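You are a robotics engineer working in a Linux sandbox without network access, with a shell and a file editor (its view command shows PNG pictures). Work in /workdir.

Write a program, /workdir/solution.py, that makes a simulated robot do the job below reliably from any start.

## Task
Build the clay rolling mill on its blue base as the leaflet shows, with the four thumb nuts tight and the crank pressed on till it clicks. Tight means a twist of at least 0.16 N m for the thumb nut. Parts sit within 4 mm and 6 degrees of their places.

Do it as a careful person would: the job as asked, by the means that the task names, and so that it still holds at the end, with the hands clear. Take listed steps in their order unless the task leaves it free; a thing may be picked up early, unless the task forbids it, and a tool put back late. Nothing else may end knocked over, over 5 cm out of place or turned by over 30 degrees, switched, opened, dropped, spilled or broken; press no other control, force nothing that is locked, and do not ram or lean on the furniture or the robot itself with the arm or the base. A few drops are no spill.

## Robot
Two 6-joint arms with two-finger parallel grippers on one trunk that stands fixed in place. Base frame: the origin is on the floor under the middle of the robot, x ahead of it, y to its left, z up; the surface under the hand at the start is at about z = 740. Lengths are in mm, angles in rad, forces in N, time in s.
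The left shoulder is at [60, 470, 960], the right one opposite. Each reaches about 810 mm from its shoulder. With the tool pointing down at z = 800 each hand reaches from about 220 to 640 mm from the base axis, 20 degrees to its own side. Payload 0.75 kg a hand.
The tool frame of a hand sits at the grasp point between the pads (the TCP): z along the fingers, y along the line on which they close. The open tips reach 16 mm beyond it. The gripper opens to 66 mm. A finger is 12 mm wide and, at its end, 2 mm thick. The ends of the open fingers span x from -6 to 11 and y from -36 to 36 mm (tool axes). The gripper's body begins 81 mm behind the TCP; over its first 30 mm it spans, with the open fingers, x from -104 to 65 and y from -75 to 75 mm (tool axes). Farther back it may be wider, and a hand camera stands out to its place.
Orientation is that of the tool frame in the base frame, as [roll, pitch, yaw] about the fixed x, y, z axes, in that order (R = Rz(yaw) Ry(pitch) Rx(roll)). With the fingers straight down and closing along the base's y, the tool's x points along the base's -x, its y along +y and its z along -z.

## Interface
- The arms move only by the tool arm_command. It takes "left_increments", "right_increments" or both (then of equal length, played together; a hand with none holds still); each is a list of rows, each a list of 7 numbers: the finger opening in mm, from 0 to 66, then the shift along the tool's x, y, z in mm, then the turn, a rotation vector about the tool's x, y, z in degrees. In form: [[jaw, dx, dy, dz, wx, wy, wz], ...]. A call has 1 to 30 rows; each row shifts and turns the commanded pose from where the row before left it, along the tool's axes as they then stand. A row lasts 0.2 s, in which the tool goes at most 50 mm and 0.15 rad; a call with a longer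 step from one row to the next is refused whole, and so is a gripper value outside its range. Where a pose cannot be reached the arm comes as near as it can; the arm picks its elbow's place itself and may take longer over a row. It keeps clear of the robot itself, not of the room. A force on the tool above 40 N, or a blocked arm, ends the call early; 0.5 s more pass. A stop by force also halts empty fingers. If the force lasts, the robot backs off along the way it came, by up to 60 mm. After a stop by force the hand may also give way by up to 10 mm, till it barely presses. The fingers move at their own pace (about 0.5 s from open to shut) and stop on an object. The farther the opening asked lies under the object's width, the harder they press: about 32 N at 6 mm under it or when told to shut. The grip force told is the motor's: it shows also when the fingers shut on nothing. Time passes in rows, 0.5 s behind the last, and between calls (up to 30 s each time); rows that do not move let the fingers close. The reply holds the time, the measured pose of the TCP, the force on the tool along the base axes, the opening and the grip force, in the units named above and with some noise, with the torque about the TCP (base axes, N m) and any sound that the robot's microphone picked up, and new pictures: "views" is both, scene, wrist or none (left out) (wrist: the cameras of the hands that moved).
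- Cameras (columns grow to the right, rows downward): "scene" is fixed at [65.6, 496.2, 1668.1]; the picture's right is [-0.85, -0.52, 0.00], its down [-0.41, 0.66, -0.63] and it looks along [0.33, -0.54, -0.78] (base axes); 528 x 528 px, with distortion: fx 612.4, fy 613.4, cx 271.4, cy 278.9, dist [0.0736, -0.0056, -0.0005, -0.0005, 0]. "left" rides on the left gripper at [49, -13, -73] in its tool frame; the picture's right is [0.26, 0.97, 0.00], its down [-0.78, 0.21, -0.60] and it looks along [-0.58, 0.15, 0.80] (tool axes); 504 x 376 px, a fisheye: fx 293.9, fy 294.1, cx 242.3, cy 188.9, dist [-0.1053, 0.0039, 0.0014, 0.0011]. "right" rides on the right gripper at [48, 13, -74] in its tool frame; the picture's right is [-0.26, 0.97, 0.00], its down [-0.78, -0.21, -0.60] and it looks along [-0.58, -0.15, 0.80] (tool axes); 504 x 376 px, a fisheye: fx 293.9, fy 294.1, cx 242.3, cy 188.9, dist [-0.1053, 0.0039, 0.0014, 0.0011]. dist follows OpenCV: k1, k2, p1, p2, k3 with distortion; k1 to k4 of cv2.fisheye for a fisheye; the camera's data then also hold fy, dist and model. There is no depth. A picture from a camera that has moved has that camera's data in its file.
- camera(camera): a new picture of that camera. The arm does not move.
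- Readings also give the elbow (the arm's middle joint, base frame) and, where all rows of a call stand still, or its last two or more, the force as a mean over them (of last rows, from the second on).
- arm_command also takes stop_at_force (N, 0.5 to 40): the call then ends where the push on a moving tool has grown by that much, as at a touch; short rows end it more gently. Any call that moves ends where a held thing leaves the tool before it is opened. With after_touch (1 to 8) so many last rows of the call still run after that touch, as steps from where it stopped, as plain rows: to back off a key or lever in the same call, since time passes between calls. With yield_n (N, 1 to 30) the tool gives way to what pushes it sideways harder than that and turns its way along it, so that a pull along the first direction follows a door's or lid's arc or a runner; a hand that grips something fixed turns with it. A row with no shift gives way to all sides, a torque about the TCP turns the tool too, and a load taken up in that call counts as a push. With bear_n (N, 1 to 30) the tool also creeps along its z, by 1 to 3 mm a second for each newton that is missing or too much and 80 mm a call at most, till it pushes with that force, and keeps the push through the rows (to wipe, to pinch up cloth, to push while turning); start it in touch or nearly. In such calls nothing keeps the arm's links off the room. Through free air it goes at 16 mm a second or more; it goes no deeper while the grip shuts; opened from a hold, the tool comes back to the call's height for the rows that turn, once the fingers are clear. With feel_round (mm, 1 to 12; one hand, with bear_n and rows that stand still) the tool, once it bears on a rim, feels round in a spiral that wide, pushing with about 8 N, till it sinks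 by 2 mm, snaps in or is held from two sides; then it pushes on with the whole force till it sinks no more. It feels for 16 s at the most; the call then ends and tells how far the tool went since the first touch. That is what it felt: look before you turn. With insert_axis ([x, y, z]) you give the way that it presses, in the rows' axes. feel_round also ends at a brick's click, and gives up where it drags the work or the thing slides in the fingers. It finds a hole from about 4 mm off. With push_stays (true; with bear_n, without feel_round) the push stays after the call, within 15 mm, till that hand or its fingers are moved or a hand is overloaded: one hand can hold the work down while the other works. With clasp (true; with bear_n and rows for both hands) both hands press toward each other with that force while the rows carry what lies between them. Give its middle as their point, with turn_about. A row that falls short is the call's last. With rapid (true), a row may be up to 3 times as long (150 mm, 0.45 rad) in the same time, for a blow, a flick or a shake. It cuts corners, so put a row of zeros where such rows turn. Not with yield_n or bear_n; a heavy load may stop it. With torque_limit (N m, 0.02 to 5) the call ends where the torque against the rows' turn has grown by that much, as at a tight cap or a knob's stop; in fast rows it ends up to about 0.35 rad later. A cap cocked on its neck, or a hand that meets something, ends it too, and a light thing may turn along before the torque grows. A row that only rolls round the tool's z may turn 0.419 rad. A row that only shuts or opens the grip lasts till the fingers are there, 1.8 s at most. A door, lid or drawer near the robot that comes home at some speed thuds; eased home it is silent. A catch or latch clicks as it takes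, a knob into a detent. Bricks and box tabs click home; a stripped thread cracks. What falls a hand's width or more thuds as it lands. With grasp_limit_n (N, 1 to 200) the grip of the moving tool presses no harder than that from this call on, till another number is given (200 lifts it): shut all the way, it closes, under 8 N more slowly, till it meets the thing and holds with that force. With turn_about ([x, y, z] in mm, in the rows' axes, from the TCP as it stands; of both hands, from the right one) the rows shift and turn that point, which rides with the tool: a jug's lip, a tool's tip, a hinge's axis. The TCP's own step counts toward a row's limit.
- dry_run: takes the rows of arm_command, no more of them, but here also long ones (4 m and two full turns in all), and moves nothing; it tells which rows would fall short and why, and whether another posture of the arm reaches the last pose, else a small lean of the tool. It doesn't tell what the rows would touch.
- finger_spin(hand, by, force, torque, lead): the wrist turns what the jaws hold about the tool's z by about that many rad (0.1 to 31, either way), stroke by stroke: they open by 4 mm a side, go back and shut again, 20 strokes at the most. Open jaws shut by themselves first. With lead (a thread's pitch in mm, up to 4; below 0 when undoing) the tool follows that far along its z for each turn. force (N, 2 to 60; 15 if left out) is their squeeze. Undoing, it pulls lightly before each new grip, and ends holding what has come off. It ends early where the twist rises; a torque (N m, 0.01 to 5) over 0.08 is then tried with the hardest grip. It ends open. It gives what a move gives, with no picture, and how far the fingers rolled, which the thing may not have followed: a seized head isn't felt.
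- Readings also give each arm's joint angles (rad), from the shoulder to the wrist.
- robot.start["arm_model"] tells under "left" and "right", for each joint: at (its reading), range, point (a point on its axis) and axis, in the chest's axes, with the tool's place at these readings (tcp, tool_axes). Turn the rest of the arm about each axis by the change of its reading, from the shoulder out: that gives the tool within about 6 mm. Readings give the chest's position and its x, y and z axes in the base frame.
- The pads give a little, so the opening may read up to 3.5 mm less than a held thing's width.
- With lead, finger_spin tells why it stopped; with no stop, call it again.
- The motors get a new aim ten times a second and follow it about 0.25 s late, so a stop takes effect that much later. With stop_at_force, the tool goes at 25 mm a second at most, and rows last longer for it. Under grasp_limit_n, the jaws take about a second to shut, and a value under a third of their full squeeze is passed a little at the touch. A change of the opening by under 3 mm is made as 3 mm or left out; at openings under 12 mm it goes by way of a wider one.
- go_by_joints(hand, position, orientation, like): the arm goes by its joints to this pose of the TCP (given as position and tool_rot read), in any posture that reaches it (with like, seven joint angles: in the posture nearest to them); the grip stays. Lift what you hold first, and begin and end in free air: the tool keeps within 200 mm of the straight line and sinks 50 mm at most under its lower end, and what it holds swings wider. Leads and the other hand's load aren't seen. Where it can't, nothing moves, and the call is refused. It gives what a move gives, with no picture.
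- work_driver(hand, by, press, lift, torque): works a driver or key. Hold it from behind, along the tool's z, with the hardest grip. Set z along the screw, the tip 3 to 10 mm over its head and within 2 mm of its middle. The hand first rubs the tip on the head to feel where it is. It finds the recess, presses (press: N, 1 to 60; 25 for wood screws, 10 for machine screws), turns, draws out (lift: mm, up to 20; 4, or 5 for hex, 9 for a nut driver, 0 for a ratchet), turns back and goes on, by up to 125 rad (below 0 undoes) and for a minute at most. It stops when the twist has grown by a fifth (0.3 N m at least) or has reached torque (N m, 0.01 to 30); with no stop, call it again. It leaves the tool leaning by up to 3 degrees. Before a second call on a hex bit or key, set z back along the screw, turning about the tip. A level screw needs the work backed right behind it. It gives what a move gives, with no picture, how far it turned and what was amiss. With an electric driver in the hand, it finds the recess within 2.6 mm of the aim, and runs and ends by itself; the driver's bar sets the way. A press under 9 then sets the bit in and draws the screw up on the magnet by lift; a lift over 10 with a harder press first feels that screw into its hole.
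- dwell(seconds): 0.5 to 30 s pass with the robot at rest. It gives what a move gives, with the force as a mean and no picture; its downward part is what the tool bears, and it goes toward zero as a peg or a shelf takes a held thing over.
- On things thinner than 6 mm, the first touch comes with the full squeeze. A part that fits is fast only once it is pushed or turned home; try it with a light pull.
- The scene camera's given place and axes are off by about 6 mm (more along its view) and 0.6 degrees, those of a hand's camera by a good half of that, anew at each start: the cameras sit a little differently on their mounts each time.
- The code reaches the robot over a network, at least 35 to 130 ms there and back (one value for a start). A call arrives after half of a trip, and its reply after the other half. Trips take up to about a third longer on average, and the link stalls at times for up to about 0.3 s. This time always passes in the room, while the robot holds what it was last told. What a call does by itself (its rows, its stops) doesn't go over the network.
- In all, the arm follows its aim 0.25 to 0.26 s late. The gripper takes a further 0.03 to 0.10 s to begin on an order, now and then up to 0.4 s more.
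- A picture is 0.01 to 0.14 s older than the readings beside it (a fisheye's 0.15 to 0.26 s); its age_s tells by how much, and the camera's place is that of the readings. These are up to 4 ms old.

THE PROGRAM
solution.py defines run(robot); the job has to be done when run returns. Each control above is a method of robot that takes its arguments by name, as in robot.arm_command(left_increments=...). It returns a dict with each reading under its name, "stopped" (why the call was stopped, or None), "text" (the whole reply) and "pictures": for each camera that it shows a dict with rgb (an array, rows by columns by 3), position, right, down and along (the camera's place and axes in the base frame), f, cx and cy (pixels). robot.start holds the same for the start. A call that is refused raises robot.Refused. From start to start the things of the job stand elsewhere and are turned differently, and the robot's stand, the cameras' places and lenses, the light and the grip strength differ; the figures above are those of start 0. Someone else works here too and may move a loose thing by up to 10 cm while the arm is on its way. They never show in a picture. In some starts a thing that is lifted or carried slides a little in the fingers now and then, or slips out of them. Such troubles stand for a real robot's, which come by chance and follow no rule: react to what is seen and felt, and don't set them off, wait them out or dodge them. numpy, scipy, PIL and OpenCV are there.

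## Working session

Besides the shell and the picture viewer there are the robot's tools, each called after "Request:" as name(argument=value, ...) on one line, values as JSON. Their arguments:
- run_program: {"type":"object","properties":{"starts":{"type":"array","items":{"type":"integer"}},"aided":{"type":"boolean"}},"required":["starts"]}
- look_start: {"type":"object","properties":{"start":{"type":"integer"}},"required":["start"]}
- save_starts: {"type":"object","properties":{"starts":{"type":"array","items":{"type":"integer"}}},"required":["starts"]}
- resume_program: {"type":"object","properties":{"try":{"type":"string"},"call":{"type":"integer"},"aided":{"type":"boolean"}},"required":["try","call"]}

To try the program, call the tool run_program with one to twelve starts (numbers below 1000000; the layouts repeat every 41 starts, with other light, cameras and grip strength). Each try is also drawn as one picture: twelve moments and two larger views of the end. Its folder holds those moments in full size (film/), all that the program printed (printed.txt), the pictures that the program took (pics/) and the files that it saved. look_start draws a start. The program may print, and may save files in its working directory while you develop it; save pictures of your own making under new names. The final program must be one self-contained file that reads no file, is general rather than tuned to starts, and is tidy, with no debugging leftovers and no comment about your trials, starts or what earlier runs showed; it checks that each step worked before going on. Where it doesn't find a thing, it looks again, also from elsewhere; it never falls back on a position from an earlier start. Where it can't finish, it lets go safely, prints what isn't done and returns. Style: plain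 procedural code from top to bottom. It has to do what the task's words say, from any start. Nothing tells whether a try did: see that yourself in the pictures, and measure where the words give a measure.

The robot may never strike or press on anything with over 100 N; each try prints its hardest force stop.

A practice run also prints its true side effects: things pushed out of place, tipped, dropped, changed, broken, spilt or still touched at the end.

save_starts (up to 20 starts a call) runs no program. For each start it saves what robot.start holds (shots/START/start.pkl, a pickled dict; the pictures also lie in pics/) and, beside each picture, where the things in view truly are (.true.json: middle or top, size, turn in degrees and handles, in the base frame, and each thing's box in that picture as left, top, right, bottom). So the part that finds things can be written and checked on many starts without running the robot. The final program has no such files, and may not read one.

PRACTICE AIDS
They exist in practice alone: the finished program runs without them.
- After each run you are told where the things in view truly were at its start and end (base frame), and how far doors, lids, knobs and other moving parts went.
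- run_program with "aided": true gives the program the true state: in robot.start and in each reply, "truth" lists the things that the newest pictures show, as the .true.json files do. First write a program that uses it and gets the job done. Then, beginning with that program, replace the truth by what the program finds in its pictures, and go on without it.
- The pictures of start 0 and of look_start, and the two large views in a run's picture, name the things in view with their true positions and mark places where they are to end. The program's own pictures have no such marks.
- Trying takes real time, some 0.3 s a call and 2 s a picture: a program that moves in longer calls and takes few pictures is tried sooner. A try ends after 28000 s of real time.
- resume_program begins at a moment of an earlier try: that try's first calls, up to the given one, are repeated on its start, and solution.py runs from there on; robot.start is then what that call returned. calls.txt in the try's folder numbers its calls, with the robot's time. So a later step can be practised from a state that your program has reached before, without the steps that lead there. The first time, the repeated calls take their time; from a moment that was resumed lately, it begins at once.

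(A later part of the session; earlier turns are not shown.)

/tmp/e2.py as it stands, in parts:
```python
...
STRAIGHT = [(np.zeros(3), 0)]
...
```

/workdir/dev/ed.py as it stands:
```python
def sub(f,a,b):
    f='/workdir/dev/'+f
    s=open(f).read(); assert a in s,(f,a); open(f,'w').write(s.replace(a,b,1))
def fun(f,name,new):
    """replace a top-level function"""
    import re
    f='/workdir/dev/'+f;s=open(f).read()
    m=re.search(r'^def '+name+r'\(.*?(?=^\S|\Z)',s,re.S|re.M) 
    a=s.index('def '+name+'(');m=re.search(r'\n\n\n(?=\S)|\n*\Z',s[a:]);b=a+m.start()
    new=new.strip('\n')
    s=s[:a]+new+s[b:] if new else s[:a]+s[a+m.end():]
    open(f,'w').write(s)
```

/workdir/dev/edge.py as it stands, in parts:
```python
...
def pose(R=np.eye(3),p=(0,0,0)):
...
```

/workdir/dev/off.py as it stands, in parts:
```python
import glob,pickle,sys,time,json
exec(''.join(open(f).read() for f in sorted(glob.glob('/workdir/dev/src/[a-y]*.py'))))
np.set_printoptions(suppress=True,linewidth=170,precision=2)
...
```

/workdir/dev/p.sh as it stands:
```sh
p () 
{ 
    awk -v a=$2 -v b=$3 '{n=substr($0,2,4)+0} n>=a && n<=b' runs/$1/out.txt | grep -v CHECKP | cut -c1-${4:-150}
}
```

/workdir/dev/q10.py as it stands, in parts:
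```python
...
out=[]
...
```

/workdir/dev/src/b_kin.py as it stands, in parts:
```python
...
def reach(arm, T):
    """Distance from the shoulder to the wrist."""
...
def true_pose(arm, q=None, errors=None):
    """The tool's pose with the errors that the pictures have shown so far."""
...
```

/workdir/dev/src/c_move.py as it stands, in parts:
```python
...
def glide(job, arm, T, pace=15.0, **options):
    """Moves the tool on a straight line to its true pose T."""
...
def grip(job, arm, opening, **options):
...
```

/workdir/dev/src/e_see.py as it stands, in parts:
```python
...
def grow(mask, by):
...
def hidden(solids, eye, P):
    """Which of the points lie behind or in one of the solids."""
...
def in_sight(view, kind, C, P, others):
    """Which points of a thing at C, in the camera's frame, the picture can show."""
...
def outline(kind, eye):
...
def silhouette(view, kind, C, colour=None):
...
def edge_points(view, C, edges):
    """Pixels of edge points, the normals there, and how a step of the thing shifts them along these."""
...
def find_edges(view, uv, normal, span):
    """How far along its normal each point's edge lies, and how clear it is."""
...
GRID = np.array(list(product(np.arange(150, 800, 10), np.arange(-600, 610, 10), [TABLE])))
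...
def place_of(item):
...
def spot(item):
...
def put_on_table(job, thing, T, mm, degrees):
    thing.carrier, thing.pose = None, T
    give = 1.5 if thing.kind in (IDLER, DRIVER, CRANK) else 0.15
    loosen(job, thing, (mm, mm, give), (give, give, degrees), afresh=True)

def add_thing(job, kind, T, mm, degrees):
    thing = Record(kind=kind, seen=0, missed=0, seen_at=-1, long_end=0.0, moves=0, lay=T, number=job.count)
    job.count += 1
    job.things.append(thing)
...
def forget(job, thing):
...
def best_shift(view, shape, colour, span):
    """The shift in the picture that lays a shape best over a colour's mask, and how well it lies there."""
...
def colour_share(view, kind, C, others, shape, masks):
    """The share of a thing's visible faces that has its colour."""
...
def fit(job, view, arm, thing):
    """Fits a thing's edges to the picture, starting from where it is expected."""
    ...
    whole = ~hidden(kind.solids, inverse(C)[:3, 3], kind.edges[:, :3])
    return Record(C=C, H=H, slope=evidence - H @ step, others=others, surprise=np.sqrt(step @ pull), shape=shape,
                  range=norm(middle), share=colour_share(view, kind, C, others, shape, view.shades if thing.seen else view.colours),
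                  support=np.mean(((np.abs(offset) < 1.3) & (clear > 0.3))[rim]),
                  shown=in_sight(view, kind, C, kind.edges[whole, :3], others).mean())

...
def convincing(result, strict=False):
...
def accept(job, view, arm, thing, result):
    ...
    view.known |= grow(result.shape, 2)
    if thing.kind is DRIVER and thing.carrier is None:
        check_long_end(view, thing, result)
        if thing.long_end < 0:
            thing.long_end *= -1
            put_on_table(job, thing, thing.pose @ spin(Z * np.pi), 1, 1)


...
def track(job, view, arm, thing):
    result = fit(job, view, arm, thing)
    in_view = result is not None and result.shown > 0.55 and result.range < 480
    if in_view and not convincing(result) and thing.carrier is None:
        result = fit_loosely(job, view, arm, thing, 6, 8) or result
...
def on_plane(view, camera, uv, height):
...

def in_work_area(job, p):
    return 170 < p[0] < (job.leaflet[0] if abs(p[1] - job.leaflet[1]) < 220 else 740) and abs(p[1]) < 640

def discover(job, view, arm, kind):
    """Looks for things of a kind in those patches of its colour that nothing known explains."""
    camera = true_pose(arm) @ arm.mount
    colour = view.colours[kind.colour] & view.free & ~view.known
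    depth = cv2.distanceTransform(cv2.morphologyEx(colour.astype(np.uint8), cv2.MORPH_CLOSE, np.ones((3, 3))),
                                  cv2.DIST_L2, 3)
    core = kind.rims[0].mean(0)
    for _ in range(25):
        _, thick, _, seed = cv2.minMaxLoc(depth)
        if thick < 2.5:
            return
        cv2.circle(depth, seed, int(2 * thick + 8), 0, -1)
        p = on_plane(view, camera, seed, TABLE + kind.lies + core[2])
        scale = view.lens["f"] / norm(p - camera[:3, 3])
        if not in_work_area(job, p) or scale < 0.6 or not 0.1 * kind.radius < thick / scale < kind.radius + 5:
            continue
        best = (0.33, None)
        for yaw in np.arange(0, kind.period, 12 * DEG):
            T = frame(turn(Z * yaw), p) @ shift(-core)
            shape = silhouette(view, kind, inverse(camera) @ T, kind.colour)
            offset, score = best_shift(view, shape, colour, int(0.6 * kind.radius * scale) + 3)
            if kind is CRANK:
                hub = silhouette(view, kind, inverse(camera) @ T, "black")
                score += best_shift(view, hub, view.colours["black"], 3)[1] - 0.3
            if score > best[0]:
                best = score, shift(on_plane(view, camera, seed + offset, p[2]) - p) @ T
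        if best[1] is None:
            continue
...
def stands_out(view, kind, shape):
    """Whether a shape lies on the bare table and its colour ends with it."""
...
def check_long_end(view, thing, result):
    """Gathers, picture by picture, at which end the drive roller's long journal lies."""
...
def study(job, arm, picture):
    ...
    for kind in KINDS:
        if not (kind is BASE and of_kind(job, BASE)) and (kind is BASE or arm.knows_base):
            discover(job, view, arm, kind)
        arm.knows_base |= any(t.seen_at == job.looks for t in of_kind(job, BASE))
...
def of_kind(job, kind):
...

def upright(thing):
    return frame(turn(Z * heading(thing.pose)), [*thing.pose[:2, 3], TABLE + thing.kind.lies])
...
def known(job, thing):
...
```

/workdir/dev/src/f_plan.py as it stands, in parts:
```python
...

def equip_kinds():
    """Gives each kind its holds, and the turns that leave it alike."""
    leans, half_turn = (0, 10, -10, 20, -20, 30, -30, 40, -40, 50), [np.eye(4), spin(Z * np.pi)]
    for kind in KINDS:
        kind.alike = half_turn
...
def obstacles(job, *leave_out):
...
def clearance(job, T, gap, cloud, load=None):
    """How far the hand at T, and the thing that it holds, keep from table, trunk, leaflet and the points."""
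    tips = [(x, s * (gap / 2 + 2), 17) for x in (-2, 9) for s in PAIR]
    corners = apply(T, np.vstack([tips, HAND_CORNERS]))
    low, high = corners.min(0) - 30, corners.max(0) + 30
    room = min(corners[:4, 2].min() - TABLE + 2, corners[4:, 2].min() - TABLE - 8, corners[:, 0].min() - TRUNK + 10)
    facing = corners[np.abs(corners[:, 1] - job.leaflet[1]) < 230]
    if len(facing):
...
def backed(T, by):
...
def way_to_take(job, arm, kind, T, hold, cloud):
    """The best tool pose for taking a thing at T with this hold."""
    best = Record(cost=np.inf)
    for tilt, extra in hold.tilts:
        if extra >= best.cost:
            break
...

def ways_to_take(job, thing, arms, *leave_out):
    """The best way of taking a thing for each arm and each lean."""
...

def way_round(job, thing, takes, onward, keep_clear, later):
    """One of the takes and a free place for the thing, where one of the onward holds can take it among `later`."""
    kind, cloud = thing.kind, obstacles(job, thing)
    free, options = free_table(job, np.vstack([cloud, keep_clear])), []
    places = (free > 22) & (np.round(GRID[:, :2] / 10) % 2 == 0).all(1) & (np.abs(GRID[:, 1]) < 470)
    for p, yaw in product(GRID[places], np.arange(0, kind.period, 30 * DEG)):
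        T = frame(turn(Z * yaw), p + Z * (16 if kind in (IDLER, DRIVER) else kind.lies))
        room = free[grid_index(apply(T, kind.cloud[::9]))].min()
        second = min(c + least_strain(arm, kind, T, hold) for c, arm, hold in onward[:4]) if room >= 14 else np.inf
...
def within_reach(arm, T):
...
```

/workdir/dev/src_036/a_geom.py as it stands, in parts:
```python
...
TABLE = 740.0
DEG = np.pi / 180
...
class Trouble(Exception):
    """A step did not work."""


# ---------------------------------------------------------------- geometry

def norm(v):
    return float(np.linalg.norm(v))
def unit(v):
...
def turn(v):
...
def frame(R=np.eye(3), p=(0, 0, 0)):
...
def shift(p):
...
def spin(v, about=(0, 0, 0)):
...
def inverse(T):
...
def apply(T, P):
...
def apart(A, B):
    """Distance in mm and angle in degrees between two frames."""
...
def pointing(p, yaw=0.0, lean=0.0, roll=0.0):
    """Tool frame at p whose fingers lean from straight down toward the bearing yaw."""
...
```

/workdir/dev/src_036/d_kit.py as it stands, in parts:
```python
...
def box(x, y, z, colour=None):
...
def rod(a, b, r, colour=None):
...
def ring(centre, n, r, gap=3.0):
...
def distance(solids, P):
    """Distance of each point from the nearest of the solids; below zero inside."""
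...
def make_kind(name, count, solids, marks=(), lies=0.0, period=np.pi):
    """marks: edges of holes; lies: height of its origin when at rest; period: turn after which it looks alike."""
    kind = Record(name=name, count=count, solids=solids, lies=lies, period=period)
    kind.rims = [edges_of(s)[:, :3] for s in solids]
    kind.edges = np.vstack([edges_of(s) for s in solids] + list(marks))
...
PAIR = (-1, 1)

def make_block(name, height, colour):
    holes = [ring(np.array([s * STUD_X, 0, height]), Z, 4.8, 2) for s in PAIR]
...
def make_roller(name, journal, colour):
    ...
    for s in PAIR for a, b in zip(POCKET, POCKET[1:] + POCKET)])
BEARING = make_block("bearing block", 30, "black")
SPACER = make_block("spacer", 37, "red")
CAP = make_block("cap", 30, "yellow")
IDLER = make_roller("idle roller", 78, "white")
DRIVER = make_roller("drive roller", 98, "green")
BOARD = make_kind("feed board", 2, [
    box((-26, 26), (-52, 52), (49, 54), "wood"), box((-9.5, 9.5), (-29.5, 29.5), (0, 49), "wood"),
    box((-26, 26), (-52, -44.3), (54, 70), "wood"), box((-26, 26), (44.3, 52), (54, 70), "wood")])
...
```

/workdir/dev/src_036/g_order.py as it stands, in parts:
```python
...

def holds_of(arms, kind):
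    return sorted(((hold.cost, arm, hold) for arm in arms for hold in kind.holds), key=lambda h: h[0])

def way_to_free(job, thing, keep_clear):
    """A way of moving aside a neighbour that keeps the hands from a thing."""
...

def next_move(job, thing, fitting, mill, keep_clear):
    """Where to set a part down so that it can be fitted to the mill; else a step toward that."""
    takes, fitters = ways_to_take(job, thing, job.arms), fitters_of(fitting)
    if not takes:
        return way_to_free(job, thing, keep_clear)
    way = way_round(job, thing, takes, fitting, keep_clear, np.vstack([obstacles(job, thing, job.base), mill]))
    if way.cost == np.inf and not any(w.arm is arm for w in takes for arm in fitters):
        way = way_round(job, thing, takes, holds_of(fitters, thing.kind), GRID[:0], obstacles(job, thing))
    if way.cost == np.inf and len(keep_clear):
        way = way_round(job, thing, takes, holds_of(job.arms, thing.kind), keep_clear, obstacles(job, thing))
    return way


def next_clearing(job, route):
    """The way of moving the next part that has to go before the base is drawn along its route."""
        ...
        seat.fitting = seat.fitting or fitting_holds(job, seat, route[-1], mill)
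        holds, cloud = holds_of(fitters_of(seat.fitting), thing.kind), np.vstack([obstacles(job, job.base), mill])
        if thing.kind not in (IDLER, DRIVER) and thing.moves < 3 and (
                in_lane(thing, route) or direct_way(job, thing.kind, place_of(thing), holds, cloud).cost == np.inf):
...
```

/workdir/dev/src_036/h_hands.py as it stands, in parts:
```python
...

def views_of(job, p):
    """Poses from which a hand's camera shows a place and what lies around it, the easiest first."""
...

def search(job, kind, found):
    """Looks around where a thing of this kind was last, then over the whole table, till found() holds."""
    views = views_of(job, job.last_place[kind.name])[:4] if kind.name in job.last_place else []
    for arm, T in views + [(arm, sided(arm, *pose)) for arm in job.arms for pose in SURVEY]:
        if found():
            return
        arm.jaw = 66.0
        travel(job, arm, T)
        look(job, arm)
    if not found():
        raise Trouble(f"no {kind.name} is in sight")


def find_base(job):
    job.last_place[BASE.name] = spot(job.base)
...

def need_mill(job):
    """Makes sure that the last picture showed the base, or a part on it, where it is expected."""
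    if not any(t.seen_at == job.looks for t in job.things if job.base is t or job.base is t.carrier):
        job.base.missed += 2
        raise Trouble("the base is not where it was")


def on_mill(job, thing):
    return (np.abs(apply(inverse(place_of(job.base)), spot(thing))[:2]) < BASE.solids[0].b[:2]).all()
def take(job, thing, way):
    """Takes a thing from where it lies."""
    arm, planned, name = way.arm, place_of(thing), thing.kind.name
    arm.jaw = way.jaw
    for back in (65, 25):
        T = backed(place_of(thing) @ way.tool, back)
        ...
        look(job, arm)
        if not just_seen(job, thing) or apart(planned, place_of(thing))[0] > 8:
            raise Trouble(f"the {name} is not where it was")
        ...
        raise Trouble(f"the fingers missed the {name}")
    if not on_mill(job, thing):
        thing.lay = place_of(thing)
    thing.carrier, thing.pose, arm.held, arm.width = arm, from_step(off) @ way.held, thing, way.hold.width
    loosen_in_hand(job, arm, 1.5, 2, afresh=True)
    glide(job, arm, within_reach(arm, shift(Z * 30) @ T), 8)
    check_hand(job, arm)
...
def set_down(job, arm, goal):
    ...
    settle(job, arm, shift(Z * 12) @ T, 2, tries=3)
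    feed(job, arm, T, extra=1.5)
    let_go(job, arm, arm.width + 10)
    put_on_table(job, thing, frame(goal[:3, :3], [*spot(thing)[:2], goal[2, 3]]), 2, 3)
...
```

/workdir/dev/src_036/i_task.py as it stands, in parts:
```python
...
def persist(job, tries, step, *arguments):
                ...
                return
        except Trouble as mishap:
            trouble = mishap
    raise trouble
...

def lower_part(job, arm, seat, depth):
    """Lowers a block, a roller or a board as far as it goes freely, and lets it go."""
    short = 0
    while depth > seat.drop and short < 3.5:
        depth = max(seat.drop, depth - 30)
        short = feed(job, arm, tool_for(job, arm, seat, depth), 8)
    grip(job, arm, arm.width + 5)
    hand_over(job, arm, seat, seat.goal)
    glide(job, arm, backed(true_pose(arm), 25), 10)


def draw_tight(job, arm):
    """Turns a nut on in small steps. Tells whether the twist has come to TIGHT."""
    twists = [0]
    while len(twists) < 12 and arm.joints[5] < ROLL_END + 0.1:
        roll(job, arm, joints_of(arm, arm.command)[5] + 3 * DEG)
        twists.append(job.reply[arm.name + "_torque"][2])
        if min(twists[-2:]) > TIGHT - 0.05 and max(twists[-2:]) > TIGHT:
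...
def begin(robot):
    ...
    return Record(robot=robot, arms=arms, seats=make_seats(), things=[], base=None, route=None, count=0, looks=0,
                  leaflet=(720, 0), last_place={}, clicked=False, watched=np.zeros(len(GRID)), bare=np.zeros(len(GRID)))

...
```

```bash
cd /workdir && . dev/p.sh; p 036_start23 385 432 170; p 036_start23 594 625 170 | head -30
```

```text
[ 387]     look l gap46.5 dri90:1.0/1.0/s0.9
[ 389]     look l gap46.5 dri90:1.0/1.0/s1.9
[ 393]     settle [-2.1  0.6 -2.7] [ 0.2  0.7 -0.1] F [17.6 -8.  -6.1]
[ 399]     settle [-0.  -0.1 -0.4] [0.2 0.2 0.2] F [0.  0.5 2.2]
[ 400]     grip l 0 gap 31.0 force 31.6
[ 402]     look l gap31.0 dri90:1.0/1.0/s0.3 HELD  [ 0.2  0.  12.3]
[ 402]     fit_part left seat:drive roller[ 0.  0. 83.]
[ 404]       look l gap31.0 dri90:1.0/1.0/s0.2 HELD  [ 0.2  0.  12.4]
[ 404]       TROUBLE the base is not where it was
[ 404] set_down left [596.2 258.7 760.4]
[ 406]   look l gap31.0 dri90:1.0/1.0/s6.3 HELD  [ 0.8  0.  14.4]
[ 409]   settle [-0.1 -1.3 -0.2] [-1.8  0.1 -0.5] F [-22.6   7.9   1.7]
[ 412]   feed [593.4 259.8 774.5] miss [-1.1  1.4 -1.2] [ 0.3  0.3 -0. ] F [ 7.3 -4.7  6.6]
[ 413]   grip l 42 gap 42.0 force 0.0
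[ 415]   look l gap42.0 dri90:1.0/1.0/s0.4
[ 415] fill_seat seat:drive roller[ 0.  0. 83.]
[ 417]   look l gap66.0 bas77:0.5/0.9/s3.1 spa79:0.9/0.9/s1.7
[ 417]   take drive roller#90@[597. 257. 761.] way(left c1.9 lean0 at[0. 0. 8.] jaw46)
[ 419]     look l gap46.0 dri90:1.0/1.0/s0.5
[ 421]     look l gap46.0 dri90:1.0/1.0/s0.6
[ 422]     settle [-0.6  0.4  1.2] [-0.1 -0.1  0.1] F [-21.6   8.5   1.7]
[ 423]     settle [ 0.3 -0.4 -0.4] [-0.2 -0.3 -0.1] F [-19.9   6.8   4.4]
[ 424]     grip l 0 gap 31.0 force 32.1
[ 426]     look l gap31.0 dri90:1.0/1.0/s0.3 HELD  [-0.6  0.   8.4]
[ 426]     fit_part left seat:drive roller[ 0.  0. 83.]
[ 428]       look l gap31.0 dri90:1.0/1.0/s0.1 HELD  [-0.6  0.   8.5]
[ 428]       TROUBLE the base is not where it was
[ 428] set_down left [597.2 257.  761. ]
[ 430]   look l gap31.0 dri90:1.0/1.0/s0.1 HELD  [-0.6  0.   8.5]
[ 432]   settle [-0.   0.5 -0.8] [ 0.2 -0.4 -0.1] F [-9.7  4.5  2.1]
[ 594]       look l gap31.0 dri90:1.0/1.0/s0.2 HELD  [0.3 0.  8.6]
[ 594]       TROUBLE the base is not where it was
[ 594] set_down left [600.  251.1 761.1]
[ 596]   look l gap31.0 dri90:1.0/1.0/s0.1 HELD  [0.4 0.  8.6]
[ 598]   settle [ 0.5 -0.2 -0.1] [-0.1 -0.2  0. ] F [-11.2   4.2   2.1]
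[ 599]   feed [598.2 251.4 769.5] miss [ 0.7 -0.4  0. ] [ 0.  -0.1  0. ] F [-6.3  2.4  5.2]
[ 600]   grip l 42 gap 42.0 force 0.0
[ 602]   look l gap42.0 dri90:1.0/1.0/s0.5
[ 602] fill_seat seat:drive roller[ 0.  0. 83.]
[ 604]   look l gap66.0 bas77:0.5/0.9/s2.2
[ 604]   take drive roller#90@[600. 251. 761.] way(left c2.0 lean0 at[0. 0. 8.] jaw46)
[ 606]     look l gap46.0 dri90:1.0/1.0/s0.5
[ 608]     look l gap46.0 dri90:1.0/1.0/s1.1
[ 609]     settle [-0.1 -1.   1.1] [-0.1  0.3 -0.3] F [-20.2   9.7   3.4]
[ 613]     settle [-0.3  0.   0.4] [ 0.2 -0.   0.2] F [-2.8  0.3  2.8]
[ 614]     grip l 0 gap 31.0 force 32.2
[ 616]     look l gap31.0 dri90:1.0/1.0/s0.4 HELD  [-0.1  0.   7.4]
[ 616]     fit_part left seat:drive roller[ 0.  0. 83.]
[ 618]       look l gap31.0 dri90:1.0/1.0/s0.2 fee112:1.0/1.0/s1.3 HELD  [-0.1  0.1  7.4]
[ 619]       settle [ 0.8  0.6 -0.3] [ 0.3  0.2 -0.2] F [ 1.3 -4.2  3.9]
[ 620]       look l gap31.0 dri90:1.0/1.0/s0.2 HELD  [0.  0.1 7.3]
[ 622]       settle [-0.4  0.1  0.2] [ 0.4  0.2 -0.2] F [ 2.9 -6.9  2.5]
[ 623]       feed [336.   20.3 832.9] miss [-1.2 -2.4 -0.1] [-0.1  0.4 -0.1] F [-3.3  4.9  2.6]
[ 623]       lower_part left seat:drive roller[ 0.  0. 83.] 2
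[ 624]         feed [336.   20.3 830.9] miss [-0.6 -2.5 -0.4] [-0.3  0.3 -0.1] F [-8.9 20.   1.1]
[ 625]         grip l 37 gap 37.0 force 0.1
```

```bash
cd /workdir && python3 dev/mont.py 0.7 2 0 runs/036_start23/v0404.jpg runs/036_start23/v0620.jpg
```

```text
(no output)
```

View /workdir/pics/m.png

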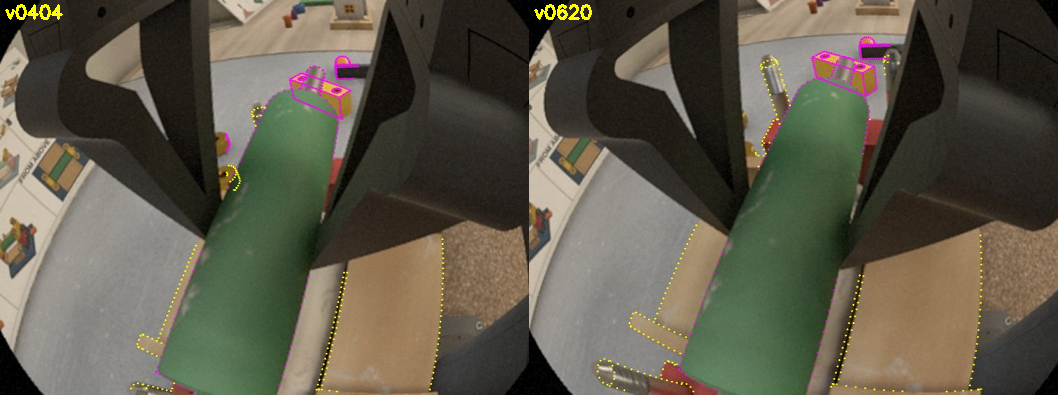

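```bash
cd /workdir && cp -r dev/src dev/src_037 && cat > /tmp/e1.py <<'E'
import sys; sys.path.insert(0,'/workdir/dev')
from ed import *
A,D,E_,F,G,H,I=('src/'+n+'.py' for n in('a_geom','d_kit','e_see','f_plan','g_order','h_hands','i_task'))
sub(A,'''    """A step did not work."""
''','''    """A step did not work."""


class Lost(Trouble):
    """A thing is nowhere to be seen, so that it is of no use to try again."""
''')
# ---- kit
sub(D,'''lies=lies, period=period)
    kind.rims''','''lies=lies, period=period, telltale=None)
    kind.rims''')
fun(D,'make_block','''
def make_block(name, height, colour, groove=None):
    """groove: the height of the groove for a roller's journal, if only the top or the bottom has one."""
    holes = [ring(np.array([s * STUD_X, 0, height]), Z, 4.8, 2) for s in PAIR]
    kind = make_kind(name, 2, [box((-39, 39), (-10, 10), (0.9, height), colour)], holes)
    if groove is not None:
        arcs = np.vstack([ring(np.array([0, s * 10, groove]), Y, 5.3, 1) for s in PAIR])
        kind.telltale = Record(edges=arcs[np.abs(arcs[:, 2] - height / 2) < height / 2 - 2], solids=[])
        kind.twin = spin(X * np.pi, Z * height / 2)
    return kind
''')
sub(D,'make_block("bearing block", 30, "black")','make_block("bearing block", 30, "black", groove=30)')
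sub(D,'make_block("cap", 30, "yellow")','make_block("cap", 30, "yellow", groove=0)')
sub(D,'''DRIVER = make_roller("drive roller", 98, "green")
''','''DRIVER = make_roller("drive roller", 98, "green")
DRIVER.telltale, DRIVER.twin = Record(edges=np.zeros((0, 6)), solids=[rod(Y * -83, Y * -96, 4.8)]), spin(Z * np.pi)
''')
# ---- seeing
sub(E_,'''    give = 1.5 if thing.kind in (IDLER, DRIVER, CRANK) else 0.15
''','''    give = 1.5 if thing.kind in (IDLER, DRIVER, CRANK) else 0.15 if T[2, 2] > 0.99 else 0.7
''')
sub(E_,'''    thing = Record(kind=kind, seen=0, missed=0, seen_at=-1, long_end=0.0, moves=0, lay=T, number=job.count)
''','''    strayed = job.base is not None
    thing = Record(kind=kind, seen=0, missed=0, seen_at=-1, shown=0.0, votes=0.0, moves=0, lay=T, number=job.count,
                   strayed=strayed, doubtful=strayed)
''')
sub(E_,'''    return Record(C=C, H=H, slope=evidence - H @ step, others=others, surprise=np.sqrt(step @ pull), shape=shape,
                  range=norm(middle), share=colour_share(view, kind, C, others, shape, view.shades if thing.seen else view.colours),
                  support=np.mean(((np.abs(offset) < 1.3) & (clear > 0.3))[rim]),
                  shown=''','''    met, masks = (np.abs(offset) < 1.3) & (clear > 0.3), view.shades if thing.seen else view.colours
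    return Record(C=C, H=H, slope=evidence - H @ step, others=others, surprise=np.sqrt(step @ pull), shape=shape,
                  range=norm(middle), share=colour_share(view, kind, C, others, shape, masks),
                  support=met[rim].mean(), agreement=met.mean(),
                  shown=''')
sub(E_,'''    if thing.kind is DRIVER and thing.carrier is None:
        check_long_end(view, thing, result)
        if thing.long_end < 0:
            thing.long_end *= -1
            put_on_table(job, thing, thing.pose @ spin(Z * np.pi), 1, 1)
''','''    if thing.kind.telltale and thing.carrier is None and (thing.kind is DRIVER or thing.strayed and result.range < 230):
        thing.votes += telltale_vote(view, thing.kind, result)
        if thing.votes < 0:
            thing.votes *= -1
            put_on_table(job, thing, thing.pose @ thing.kind.twin, 1, 1)
''')
fun(E_,'check_long_end','''
def telltale_vote(view, kind, result):
    """How much better a groove or a long journal shows where it is expected than at the thing's other side."""
    clearness = []
    for C in result.C, result.C @ kind.twin:
        edges = outline(kind.telltale, inverse(C)[:3, 3])
        edges = edges[in_sight(view, kind, C, edges[:, :3], result.others)]
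        if len(edges) < 8:
            return 0.0
        clearness.append(find_edges(view, *edge_points(view, C, edges)[:2], 2)[1].mean())
    return clearness[0] - clearness[1]
''')
sub(E_,'''    in_view = result is not None and result.shown > 0.55 and result.range < 480
''','''    thing.shown = 0.0 if result is None else result.shown
    in_view = thing.shown > 0.55 and result.range < 480
''')
fun(E_,'in_work_area','''
def in_work_area(job, P):
    far = np.where(np.abs(P[:, 1] - job.leaflet[1]) < 220, job.leaflet[0] + 20, 740)
    return ((P[:, 0] > job.edge - 25) & (P[:, 0] < far) & (np.abs(P[:, 1]) < 640)).all()


def first_guess(job, view, camera, kind, stance, colour, seed, thick):
    """The pose in this stance that best covers a patch of colour, which is that thick at the seed."""
    core = apply(stance.pose, kind.rims[0].mean(0))
    p = on_plane(view, camera, seed, TABLE + core[2])
    scale, best = view.lens["f"] / norm(p - camera[:3, 3]), (0.33, None)
    if not in_work_area(job, p[None]) or scale < 0.6 or not 0.1 * kind.radius < thick / scale < kind.radius + 5:
        return None
    for yaw in np.arange(0, stance.period, 12 * DEG):
        T = frame(turn(Z * yaw), p) @ shift(-core) @ stance.pose
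        shape = silhouette(view, kind, inverse(camera) @ T, kind.colour)
        offset, score = best_shift(view, shape, colour, int(0.6 * kind.radius * scale) + 3)
        if kind is CRANK:
            hub = silhouette(view, kind, inverse(camera) @ T, "black")
            score += best_shift(view, hub, view.colours["black"], 3)[1] - 0.3
        if score > best[0]:
            best = score, shift(on_plane(view, camera, seed + offset, p[2]) - p) @ T
    return best[1]


def try_guess(job, view, arm, kind, T):
    """Fits a new thing at T to the picture. Tells how well that went, and which things would have to give way to it."""
    clashing = [t for t in job.things if t.kind is not REST and distance(
        kind.solids, apply(inverse(T) @ place_of(t), t.kind.skin)).min() < -4]
    if not in_work_area(job, apply(T, kind.rims[0])) or any(
            t.seen_at == job.looks or t.carrier is not None for t in clashing if t.kind.radius > 0.5 * kind.radius):
        return None
    thing = add_thing(job, kind, T, 4, 7)
    result = fit(job, view, arm, thing)
    forget(job, thing)
    if not convincing(result, strict=True) or not stands_out(view, kind, result.shape):
        return None
    return Record(pose=T, result=result, clashing=clashing, merit=likeness(view, kind, result) + 0.03 * (T[2, 2] > 0.99))


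def likeness(view, kind, result):
    """How well a fit explains the picture: by its edges, and by the patch of colour that it covers."""
    shape = silhouette(view, kind, result.C, kind.colour) & view.free
    colour = view.colours[kind.colour] & view.free & ~view.known & grow(shape, 8)
    return result.support + result.agreement + 2 * (shape & colour).sum() / max(1, (shape | colour).sum())
''')
fun(E_,'discover','''
def discover(job, view, arm, kind):
    """Looks for things of a kind in those patches of its colour that nothing known explains.

    At first all things stand as they were laid out. One that goes missing later may have fallen onto any side.
    """
    camera = true_pose(arm) @ arm.mount
    colour = view.colours[kind.colour] & view.free & ~view.known
    depth = cv2.distanceTransform(cv2.morphologyEx(colour.astype(np.uint8), cv2.MORPH_CLOSE, np.ones((3, 3))),
                                  cv2.DIST_L2, 3)
    for _ in range(25):
        _, thick, _, seed = cv2.minMaxLoc(depth)
        if thick < 2.5:
            return
        cv2.circle(depth, seed, int(2 * thick + 8), 0, -1)
        missing = job.base is not None and sum(t.missed == 0 for t in of_kind(job, kind)) < kind.count
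        guesses = [first_guess(job, view, camera, kind, stance, colour, seed, thick)
                   for stance in (kind.stances if missing else kind.stances[:1])]
        finds = [find for find in (try_guess(job, view, arm, kind, T) for T in guesses if T is not None) if find]
        if finds:
            find = max(finds, key=lambda f: f.merit)
            accept(job, view, arm, add_thing(job, kind, find.pose, 25, 9), find.result)
            depth[view.known] = 0
            for other in find.clashing:
                if other.carrier is None:
                    forget(job, other)
''')
sub(E_,'''        if not (kind is BASE and of_kind(job, BASE)) and (kind is BASE or arm.knows_base):
''','''        wanted = not of_kind(job, BASE) if kind is BASE else arm.knows_base and any(
            seat.kind is kind and seat.part is None for seat in job.seats)
        if wanted:
''')
sub(E_,'''def upright(thing):''','''def stance_of(thing):
    ups = [(place_of(thing) @ S)[2, :3] for S in thing.kind.alike]
    return max(thing.kind.stances, key=lambda stance: (ups @ stance.pose[2, :3]).max())


def upright(thing):''')
# ---- planning
sub(F,'''equip_kinds()


def strain''','''def hand_corners(T, gap):
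    return apply(T, np.vstack([[(x, s * (gap / 2 + 2), 17) for x in (-2, 9) for s in PAIR], HAND_CORNERS]))


def over_table(corners):
    return min(corners[:4, 2].min() - TABLE + 2, corners[4:, 2].min() - TABLE - 8)


def add_stance(kind, turned, then, width, pinches):
    """Adds a way of lying toppled, turned by these degrees, with the stance that follows on the way up.

    A pinch is a point for the pads' middle and the bearing toward which the fingers lean for that step.
    """
    def suits(stance, hold):
        return max(over_table(hand_corners(shift(Z * TABLE) @ stance.pose @ S @ hold.tool, width)) for S in kind.alike) > 2

    T = spin(np.multiply(turned, DEG))
    stance = Record(pose=shift(-Z * apply(T, kind.cloud)[:, 2].min()) @ T, period=2 * np.pi, then=then, holds=[])
    for (p, bearing), lean in product(pinches, (1, -1, 20, -20, 30, -30, 40, -40, 50, -50, 60)):
        tool = pointing(apply(stance.pose, p), bearing + 180 * (lean < 0), lean) @ shift((-3.5, 0, -9))
        tool[2, 3] += max(0, 2.5 - hand_corners(tool, width)[:4, 2].min())
        hold = Record(tool=inverse(stance.pose) @ tool, width=width, lean=lean, tilts=STRAIGHT, cost=abs(lean) / 40)
        stance.holds += [hold] * bool(suits(stance, hold))
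    stance.onward = [hold for hold in stance.holds if suits(then, hold)]
    kind.stances.append(stance)
    return stance


def equip_stances():
    """Gives each kind the ways in which it can lie, first the one in which it is laid out."""
    for kind in KINDS[1:]:
        kind.stances = [Record(pose=shift(Z * z), period=kind.period, then=None, holds=kind.holds, onward=kind.holds)
                        for z in ((kind.lies, 16) if kind in (IDLER, DRIVER) else (kind.lies,))]
        kind.standing = kind.stances[-1]
    BASE.stances = [Record(pose=np.eye(4), period=BASE.period)]
    for kind in (BEARING, SPACER, CAP):
        top = kind.solids[0].b[2]
        end = add_stance(kind, (0, 90, 0), kind.standing, 20, [((-24, 0, top - 9), 180)])
        add_stance(kind, (90, 0, 0), end, top, [((-14, 2, top / 2), 0), ((14, 2, top / 2), 180)])
        if kind.telltale:
            add_stance(kind, (180, 0, 0), end, 20, [((-24, 0, 9), 0)])
    add_stance(BOARD, (0, 71.4, 0), BOARD.standing, 7.7, [((-15, s * 48.2, 65.5), 180) for s in PAIR])
    end = add_stance(BOARD, (65.3, 0, 0), BOARD.standing, 52, [((0, 48.2, 60), 90), ((0, 20, 55), 90)])
    add_stance(BOARD, (180, 0, 0), end, 19, [((0, 18, 14), 90)])
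    side = add_stance(NUT, (0, 90, 0), NUT.standing, 25, [(Z * 12, 180)])
    add_stance(NUT, (0, 53, 0), NUT.standing, 25, [(Z * 12, 180)])
    add_stance(NUT, (0, 180, 0), side, 25, [(Z * 12, 180)])


equip_kinds()
equip_stances()


def strain''')
sub(F,'''    tips = [(x, s * (gap / 2 + 2), 17) for x in (-2, 9) for s in PAIR]
    corners = apply(T, np.vstack([tips, HAND_CORNERS]))
''','''    corners = hand_corners(T, gap)
''')
sub(F,'''    room = min(corners[:4, 2].min() - TABLE + 2, corners[4:, 2].min() - TABLE - 8, corners[:, 0].min() - TRUNK + 10)
''','''    room = min(over_table(corners), corners[:, 0].min() - TRUNK + 10)
''')
sub(F,'''    best = Record(cost=np.inf)
    cloud = np.vstack([cloud, apply(T, kind.cloud)])
''','''    best = Record(cost=np.inf)
    cloud = np.vstack([cloud, apply(T, kind.cloud)])
''')
fun(F,'ways_to_take','''
def ways_to_take(job, thing, holds, *leave_out):
    """The best way of taking a thing for each arm and each lean."""
    cloud = obstacles(job, *leave_out)
    ways = [way_to_take(job, arm, thing.kind, place_of(thing), hold, cloud) for arm in job.arms for hold in holds]
    best = {}
    for way in sorted((w for w in ways if w.cost < np.inf), key=lambda w: w.cost + w.hold.cost):
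        best.setdefault((way.arm.name, way.hold.lean), way)
    return list(best.values())
''')
sub(F,'''def way_round(job, thing, takes, onward, keep_clear, later):
    """One of the takes and a free place for the thing, where one of the onward holds can take it among `later`."""
''','''def way_round(job, thing, takes, stance, onward, keep_clear, later):
    """One of the takes and a free place for the thing in this stance, where an onward hold can take it among `later`."""
''')
sub(F,'''    for p, yaw in product(GRID[places], np.arange(0, kind.period, 30 * DEG)):
        T = frame(turn(Z * yaw), p + Z * (16 if kind in (IDLER, DRIVER) else kind.lies))
''','''    for p, yaw in product(GRID[places] if takes else (), np.arange(0, stance.period, 30 * DEG)):
        T = frame(turn(Z * yaw), p) @ stance.pose
''')
fun(G,'holds_of','''
def for_arms(arms, holds):
    return sorted(((hold.cost, arm, hold) for arm in arms for hold in holds), key=lambda h: h[0])
''')
fun(G,'way_to_free','''
def way_aside(job, thing, keep_clear):
    """A way of moving a thing, as it lies, to any place where the hands can go on with it."""
    stance = stance_of(thing)
    stance = stance if stance.then else thing.kind.standing
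    return way_round(job, thing, ways_to_take(job, thing, stance.holds), stance, for_arms(job.arms, stance.onward),
                     keep_clear, obstacles(job, thing))


def way_to_free(job, thing, keep_clear):
    """A way of moving aside a neighbour that keeps the hands from a thing."""
    for other in sorted(job.things, key=lambda t: norm(spot(t) - spot(thing)))[1:5]:
        if other.carrier is None and other.kind not in (BASE, REST, IDLER, DRIVER):
            for take in ways_to_take(job, thing, stance_of(thing).holds, other)[:1]:
                tool = place_of(thing) @ take.tool
                hand = apply(tool, np.array(list(product((-20, 20, 60), range(-70, 71, 20), range(-150, 20, 10)))))
                way = way_aside(job, other, np.vstack([keep_clear, hand]))
                if way.cost < np.inf:
                    return way
    return Record(cost=np.inf)


def way_to_raise(job, thing, keep_clear):
    """A way of turning a thing that has fallen over onto its next side; else a step toward that."""
    stance = stance_of(thing)
    way = way_round(job, thing, ways_to_take(job, thing, stance.onward), stance.then,
                    for_arms(job.arms, stance.then.onward), keep_clear, obstacles(job, thing))
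    if way.cost == np.inf:
        way = way_aside(job, thing, keep_clear)
    return way if way.cost < np.inf else way_to_free(job, thing, keep_clear)
''')
fun(G,'next_move','''
def next_move(job, thing, fitting, mill, keep_clear):
    """Where to set a part down so that it can be fitted to the mill; else a step toward that."""
    if stance_of(thing).then:
        return way_to_raise(job, thing, keep_clear)
    kind, takes, fitters = thing.kind, ways_to_take(job, thing, thing.kind.holds), fitters_of(fitting)
    if not takes:
        return way_to_free(job, thing, keep_clear)
    later = np.vstack([obstacles(job, thing, job.base), mill])
    way = way_round(job, thing, takes, kind.standing, fitting, keep_clear, later)
    if way.cost == np.inf and not any(w.arm is arm for w in takes for arm in fitters):
        way = way_round(job, thing, takes, kind.standing, for_arms(fitters, kind.holds), GRID[:0], obstacles(job, thing))
    return way_aside(job, thing, keep_clear) if way.cost == np.inf and len(keep_clear) else way
''')
sub(G,'''        holds, cloud = holds_of(fitters_of(seat.fitting), thing.kind), np.vstack([obstacles(job, job.base), mill])
''','''        holds, cloud = for_arms(fitters_of(seat.fitting), thing.kind.holds), np.vstack([obstacles(job, job.base), mill])
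''')
# ---- hands
fun(H,'views_of','''
def views_of(job, p, heights=(945,)):
    """Poses from which a hand's camera shows a place and what lies around it, the lowest and easiest first."""
    views, cloud = [], obstacles(job)
    for arm, yaw in product(job.arms, range(-180, 180, 60)):
        for z in heights:
            T = within_reach(arm, pointing((*(p[:2] - 25 * turn(Z * yaw * DEG)[:2, 0]), z), yaw, -5))
            T = T if reach(arm, T) < FULL_REACH - 20 else shift(-20 * unit((p - arm.shoulder) * [1, 1, 0])) @ T
            cost = strain(arm, T) + norm(T[:2, 3] - p[:2]) / 15 + abs(yaw) / 60
            if cost < 20 and T[0, 3] > 200 and clearance(job, T, 66, cloud) > 20:
                views.append((cost + z / 20, arm, T))
                break
    return [view[1:] for view in sorted(views, key=lambda v: v[0])]


def look_from(job, arm, T):
    arm.jaw = 66.0
    travel(job, arm, T)
    return look(job, arm)


def examine(job, kind):
    """Looks closely at each loose thing of a kind that has turned up anew or given trouble, to learn how it lies."""
    for thing in [t for t in of_kind(job, kind) if t.carrier is None and t.doubtful]:
        for arm, T in views_of(job, spot(thing), (800, 830, 860, 900, 945))[:2] if known(job, thing) else ():
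            arm.jaw = 66.0
            travel(job, arm, T)
            p = spot(thing)
            if known(job, thing):
                forget(job, thing)
            look(job, arm)
            for other in of_kind(job, kind):
                if other.carrier is None and other.seen == 1 and norm(spot(other) - p) < kind.radius + 40:
                    thing, other.doubtful = other, False
''')
fun(H,'search','''
def search(job, kind, found):
    """Looks around where a thing of this kind was last, then twice over the whole table, till found() holds."""
    views = views_of(job, job.last_place[kind.name])[:4] if kind.name in job.last_place and not found() else []
    views += [(arm, shift(Z * up) @ sided(arm, p, yaw + aside, lean))
              for up, aside in ((0, 0), (-35, 40)) for arm in job.arms for p, yaw, lean in SURVEY]
    for arm, T in views:
        examine(job, kind)
        if found():
            return
        look_from(job, arm, T)
    if not found():
        raise Lost(f"no {kind.name} is in sight")
''')
fun(H,'need_mill','''
def need_mill(job):
    """Makes sure that the last picture showed the base, or a part on it, where it is expected, unless they were hidden."""
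    mill = [t for t in job.things if job.base is t or job.base is t.carrier]
    if max(t.shown for t in mill) > 0.25 and not any(just_seen(job, t) for t in mill):
        job.base.missed += 2
        raise Trouble("the base is not where it was")
''')
sub(H,'within_reach(arm, shift(Z * 30) @ T), 8)','within_reach(arm, shift(Z * 22) @ T), 8)')
sub(H,'''    arm, planned, name = way.arm, place_of(thing), thing.kind.name
    arm.jaw = way.jaw
''','''    arm, planned, name = way.arm, place_of(thing), thing.kind.name
    arm.jaw, thing.doubtful = way.jaw, not on_mill(job, thing)
''')
sub(H,'''apart(planned, place_of(thing))[0] > 8:''','''max(apart(planned, place_of(thing)) / np.array([8, 60])) > 1:''')
sub(H,'''    if not on_mill(job, thing):
        thing.lay = place_of(thing)
''','''    thing.lay, thing.doubtful = thing.lay if on_mill(job, thing) else place_of(thing), False
''')
sub(H,'''    feed(job, arm, T, extra=1.5)
    let_go''','''    if feed(job, arm, T, extra=1.5) > 6 and apart(thing.lay, goal)[0] > 1:
        raise Trouble(f"the {thing.kind.name} does not come down on the table")
    let_go''')
sub(H,'''        except Trouble as mishap:
            trouble''','''        except Lost:
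            raise
        except Trouble as mishap:
            trouble''')
# ---- task
fun(I,'lower_part','''
def lower_part(job, arm, seat, depth):
    """Lowers a block, a roller or a board and lets it go. A block is kept outward, where it passes the roller's end."""
    outward = place_of(job.base)[:3, 1] * np.sign(seat.pose[1, 3])
    for aside in (1.2, 3, 4.5):
        short = 0
        while depth > seat.drop and short < 3.5:
            depth = max(seat.drop, depth - 30)
            short = feed(job, arm, shift(aside * outward) @ tool_for(job, arm, seat, depth), 8)
        if short < 3.5 or aside == 4.5:
            break
        depth += short + 8
        glide(job, arm, shift((aside + 1.5) * outward) @ tool_for(job, arm, seat, depth), 4, free=False)
    grip(job, arm, arm.width + 6)
    hand_over(job, arm, seat, seat.goal)
    glide(job, arm, backed(true_pose(arm), 25), 10)
''')
sub(I,'leaflet=(720, 0),','edge=195, leaflet=(700, 0),')
E
python3 /tmp/e1.py && python3 - <<'E'
import sys,time;sys.path.insert(0,'/workdir/dev')
t=time.time()
from off import *
print(time.time()-t)
for k in (CAP,SPACER,BOARD,NUT):
    for s in k.stances[1:]: print(k.name,s.pose[2],[h.lean for h in s.holds],'onward',[h.lean for h in s.onward])
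print(len(CAP.telltale.edges))
E
```

```text
Traceback (most recent call last):
  File "/tmp/e1.py", line 375, in <module>
    sub(H,'''        except Trouble as mishap:
    ~~~^^^^^^^^^^^^^^^^^^^^^^^^^^^^^^^^^^^^^^^
  File "/workdir/dev/ed.py", line 3, in sub
    s=open(f).read(); assert a in s,(f,a); open(f,'w').write(s.replace(a,b,1))
                             ^^^^^^
AssertionError: ('/workdir/dev/src/h_hands.py', '        except Trouble as mishap:\n            trouble')
```

```bash
cd /workdir && cp dev/src_037/* dev/src/ && python3 - <<'E'
s=open('/tmp/e1.py').read()
s=s.replace("sub(H,'''        except Trouble as mishap:","sub(I,'''        except Trouble as mishap:")
a=s.index('def examine(job, kind):');b=s.index("''')",a)
s=s[:a]+'''def examine(job, thing):
    """Looks closely at a thing that has turned up anew or given trouble, and finds out afresh how it lies."""
    kind, lay, thing.doubtful = thing.kind, thing.pose, False
    for count, (arm, T) in enumerate(views_of(job, lay[:3, 3], (800, 830, 860, 900, 945))[:3]):
        arm.jaw = 66.0
        travel(job, arm, T)
        if count == 0:
            forget(job, thing)
        view = look(job, arm)
        near = [t for t in of_kind(job, kind) if t.carrier is None and t.strayed and norm(spot(t) - lay[:3, 3]) < 50]
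        if count == 0 and not any(just_seen(job, t) for t in near):
            near.append(add_thing(job, kind, lay, 3, 4))
            near[-1].seen = 1
            track(job, view, arm, near[-1])
        for other in near:
            other.doubtful = False
'''+s[b:]
s=s.replace('''        examine(job, kind)
        if found():''','''        for thing in of_kind(job, kind):
            if known(job, thing) and thing.carrier is None and thing.doubtful:
                examine(job, thing)
        if found():''')
open('/tmp/e1.py','w').write(s)
E
python3 /tmp/e1.py && python3 - <<'E'
import sys,time;sys.path.insert(0,'/workdir/dev')
t=time.time()
from off import *
print(time.time()-t)
for k in (CAP,SPACER,BOARD,NUT):
    for s in k.stances[1:]: print(k.name,s.pose[2],[h.lean for h in s.holds],'onward',[h.lean for h in s.onward])
print(len(CAP.telltale.edges))
E
```

```text
0.325697660446167
cap [-1.  0.  0. 39.] [1, -1, 20, -20, 30, -30, 40, -40, 50, -50, 60] onward [-40, 50, -50, 60]
cap [ 0.  1.  0. 10.] [1, -1, 20, -20, 30, -30, 40, -40, 50, 1, -1, 20, -20, 30, -30, 40, -40, 50] onward [-20, -30, 40, -40, 50, -20, -30, 40, -40, 50]
cap [ 0.  0. -1. 30.] [1, -1, 20, -20, 30, -30, 40, -40, 50] onward [-20, 30, -30, 40, -40, 50]
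spacer [-1.  0.  0. 39.] [1, -1, 20, -20, 30, -30, 40, -40, 50, -50, 60] onward [-30, -40, 50, -50, 60]
spacer [ 0.  1.  0. 10.] [1, -1, 20, -20, 30, -30, 40, -40, 50, 1, -1, 20, -20, 30, -30, 40, -40, 50] onward [-20, -30, 40, -40, 50, -20, -30, 40, -40, 50]
feed board [-0.95  0.    0.32  9.01] [1, -1, 20, -20, 30, -30, 40, -40, 50, -50, 60, 1, -1, 20, -20, 30, -30, 40, -40, 50, -50, 60] onward [-1, 20, -20, 30, -30, 40, -40, 50, -50, 60, -1, 20, -20, 30, -30, 40, -40, 50, -50, 60]
feed board [ 0.    0.91  0.42 26.8 ] [1, -1, 20, -20, 30, -30, 40, -40, 50, -50, 60, 1, -1, 20, -20, 30, -30, 40, -40, 50, -50, 60] onward [-1, 20, -20, 30, -30, 40, -40, 50, -50, 60, -1, 20, -20, 30, -30, 40, -40, 50, -50, 60]
feed board [ 0.  0. -1. 70.] [1, -1, 20, -20, 30, -30, 40, -40, 50, -50, 60] onward [-50, 60]
thumb nut [-1.    0.    0.   12.43] [1, -1, 20, -20, 30, -30, 40, -40, 50] onward [-40, 50]
thumb nut [-0.8   0.    0.6   6.06] [1, -1, 20, -20, 30, -30, 40, -40, 50] onward [-1, 20, -20, 30, -30, 40, -40, 50]
thumb nut [-0.   0.  -1.  17.8] [1, -1, 20, -20, 30, -30, 40, -40, 50] onward [-40, 50]
24
```

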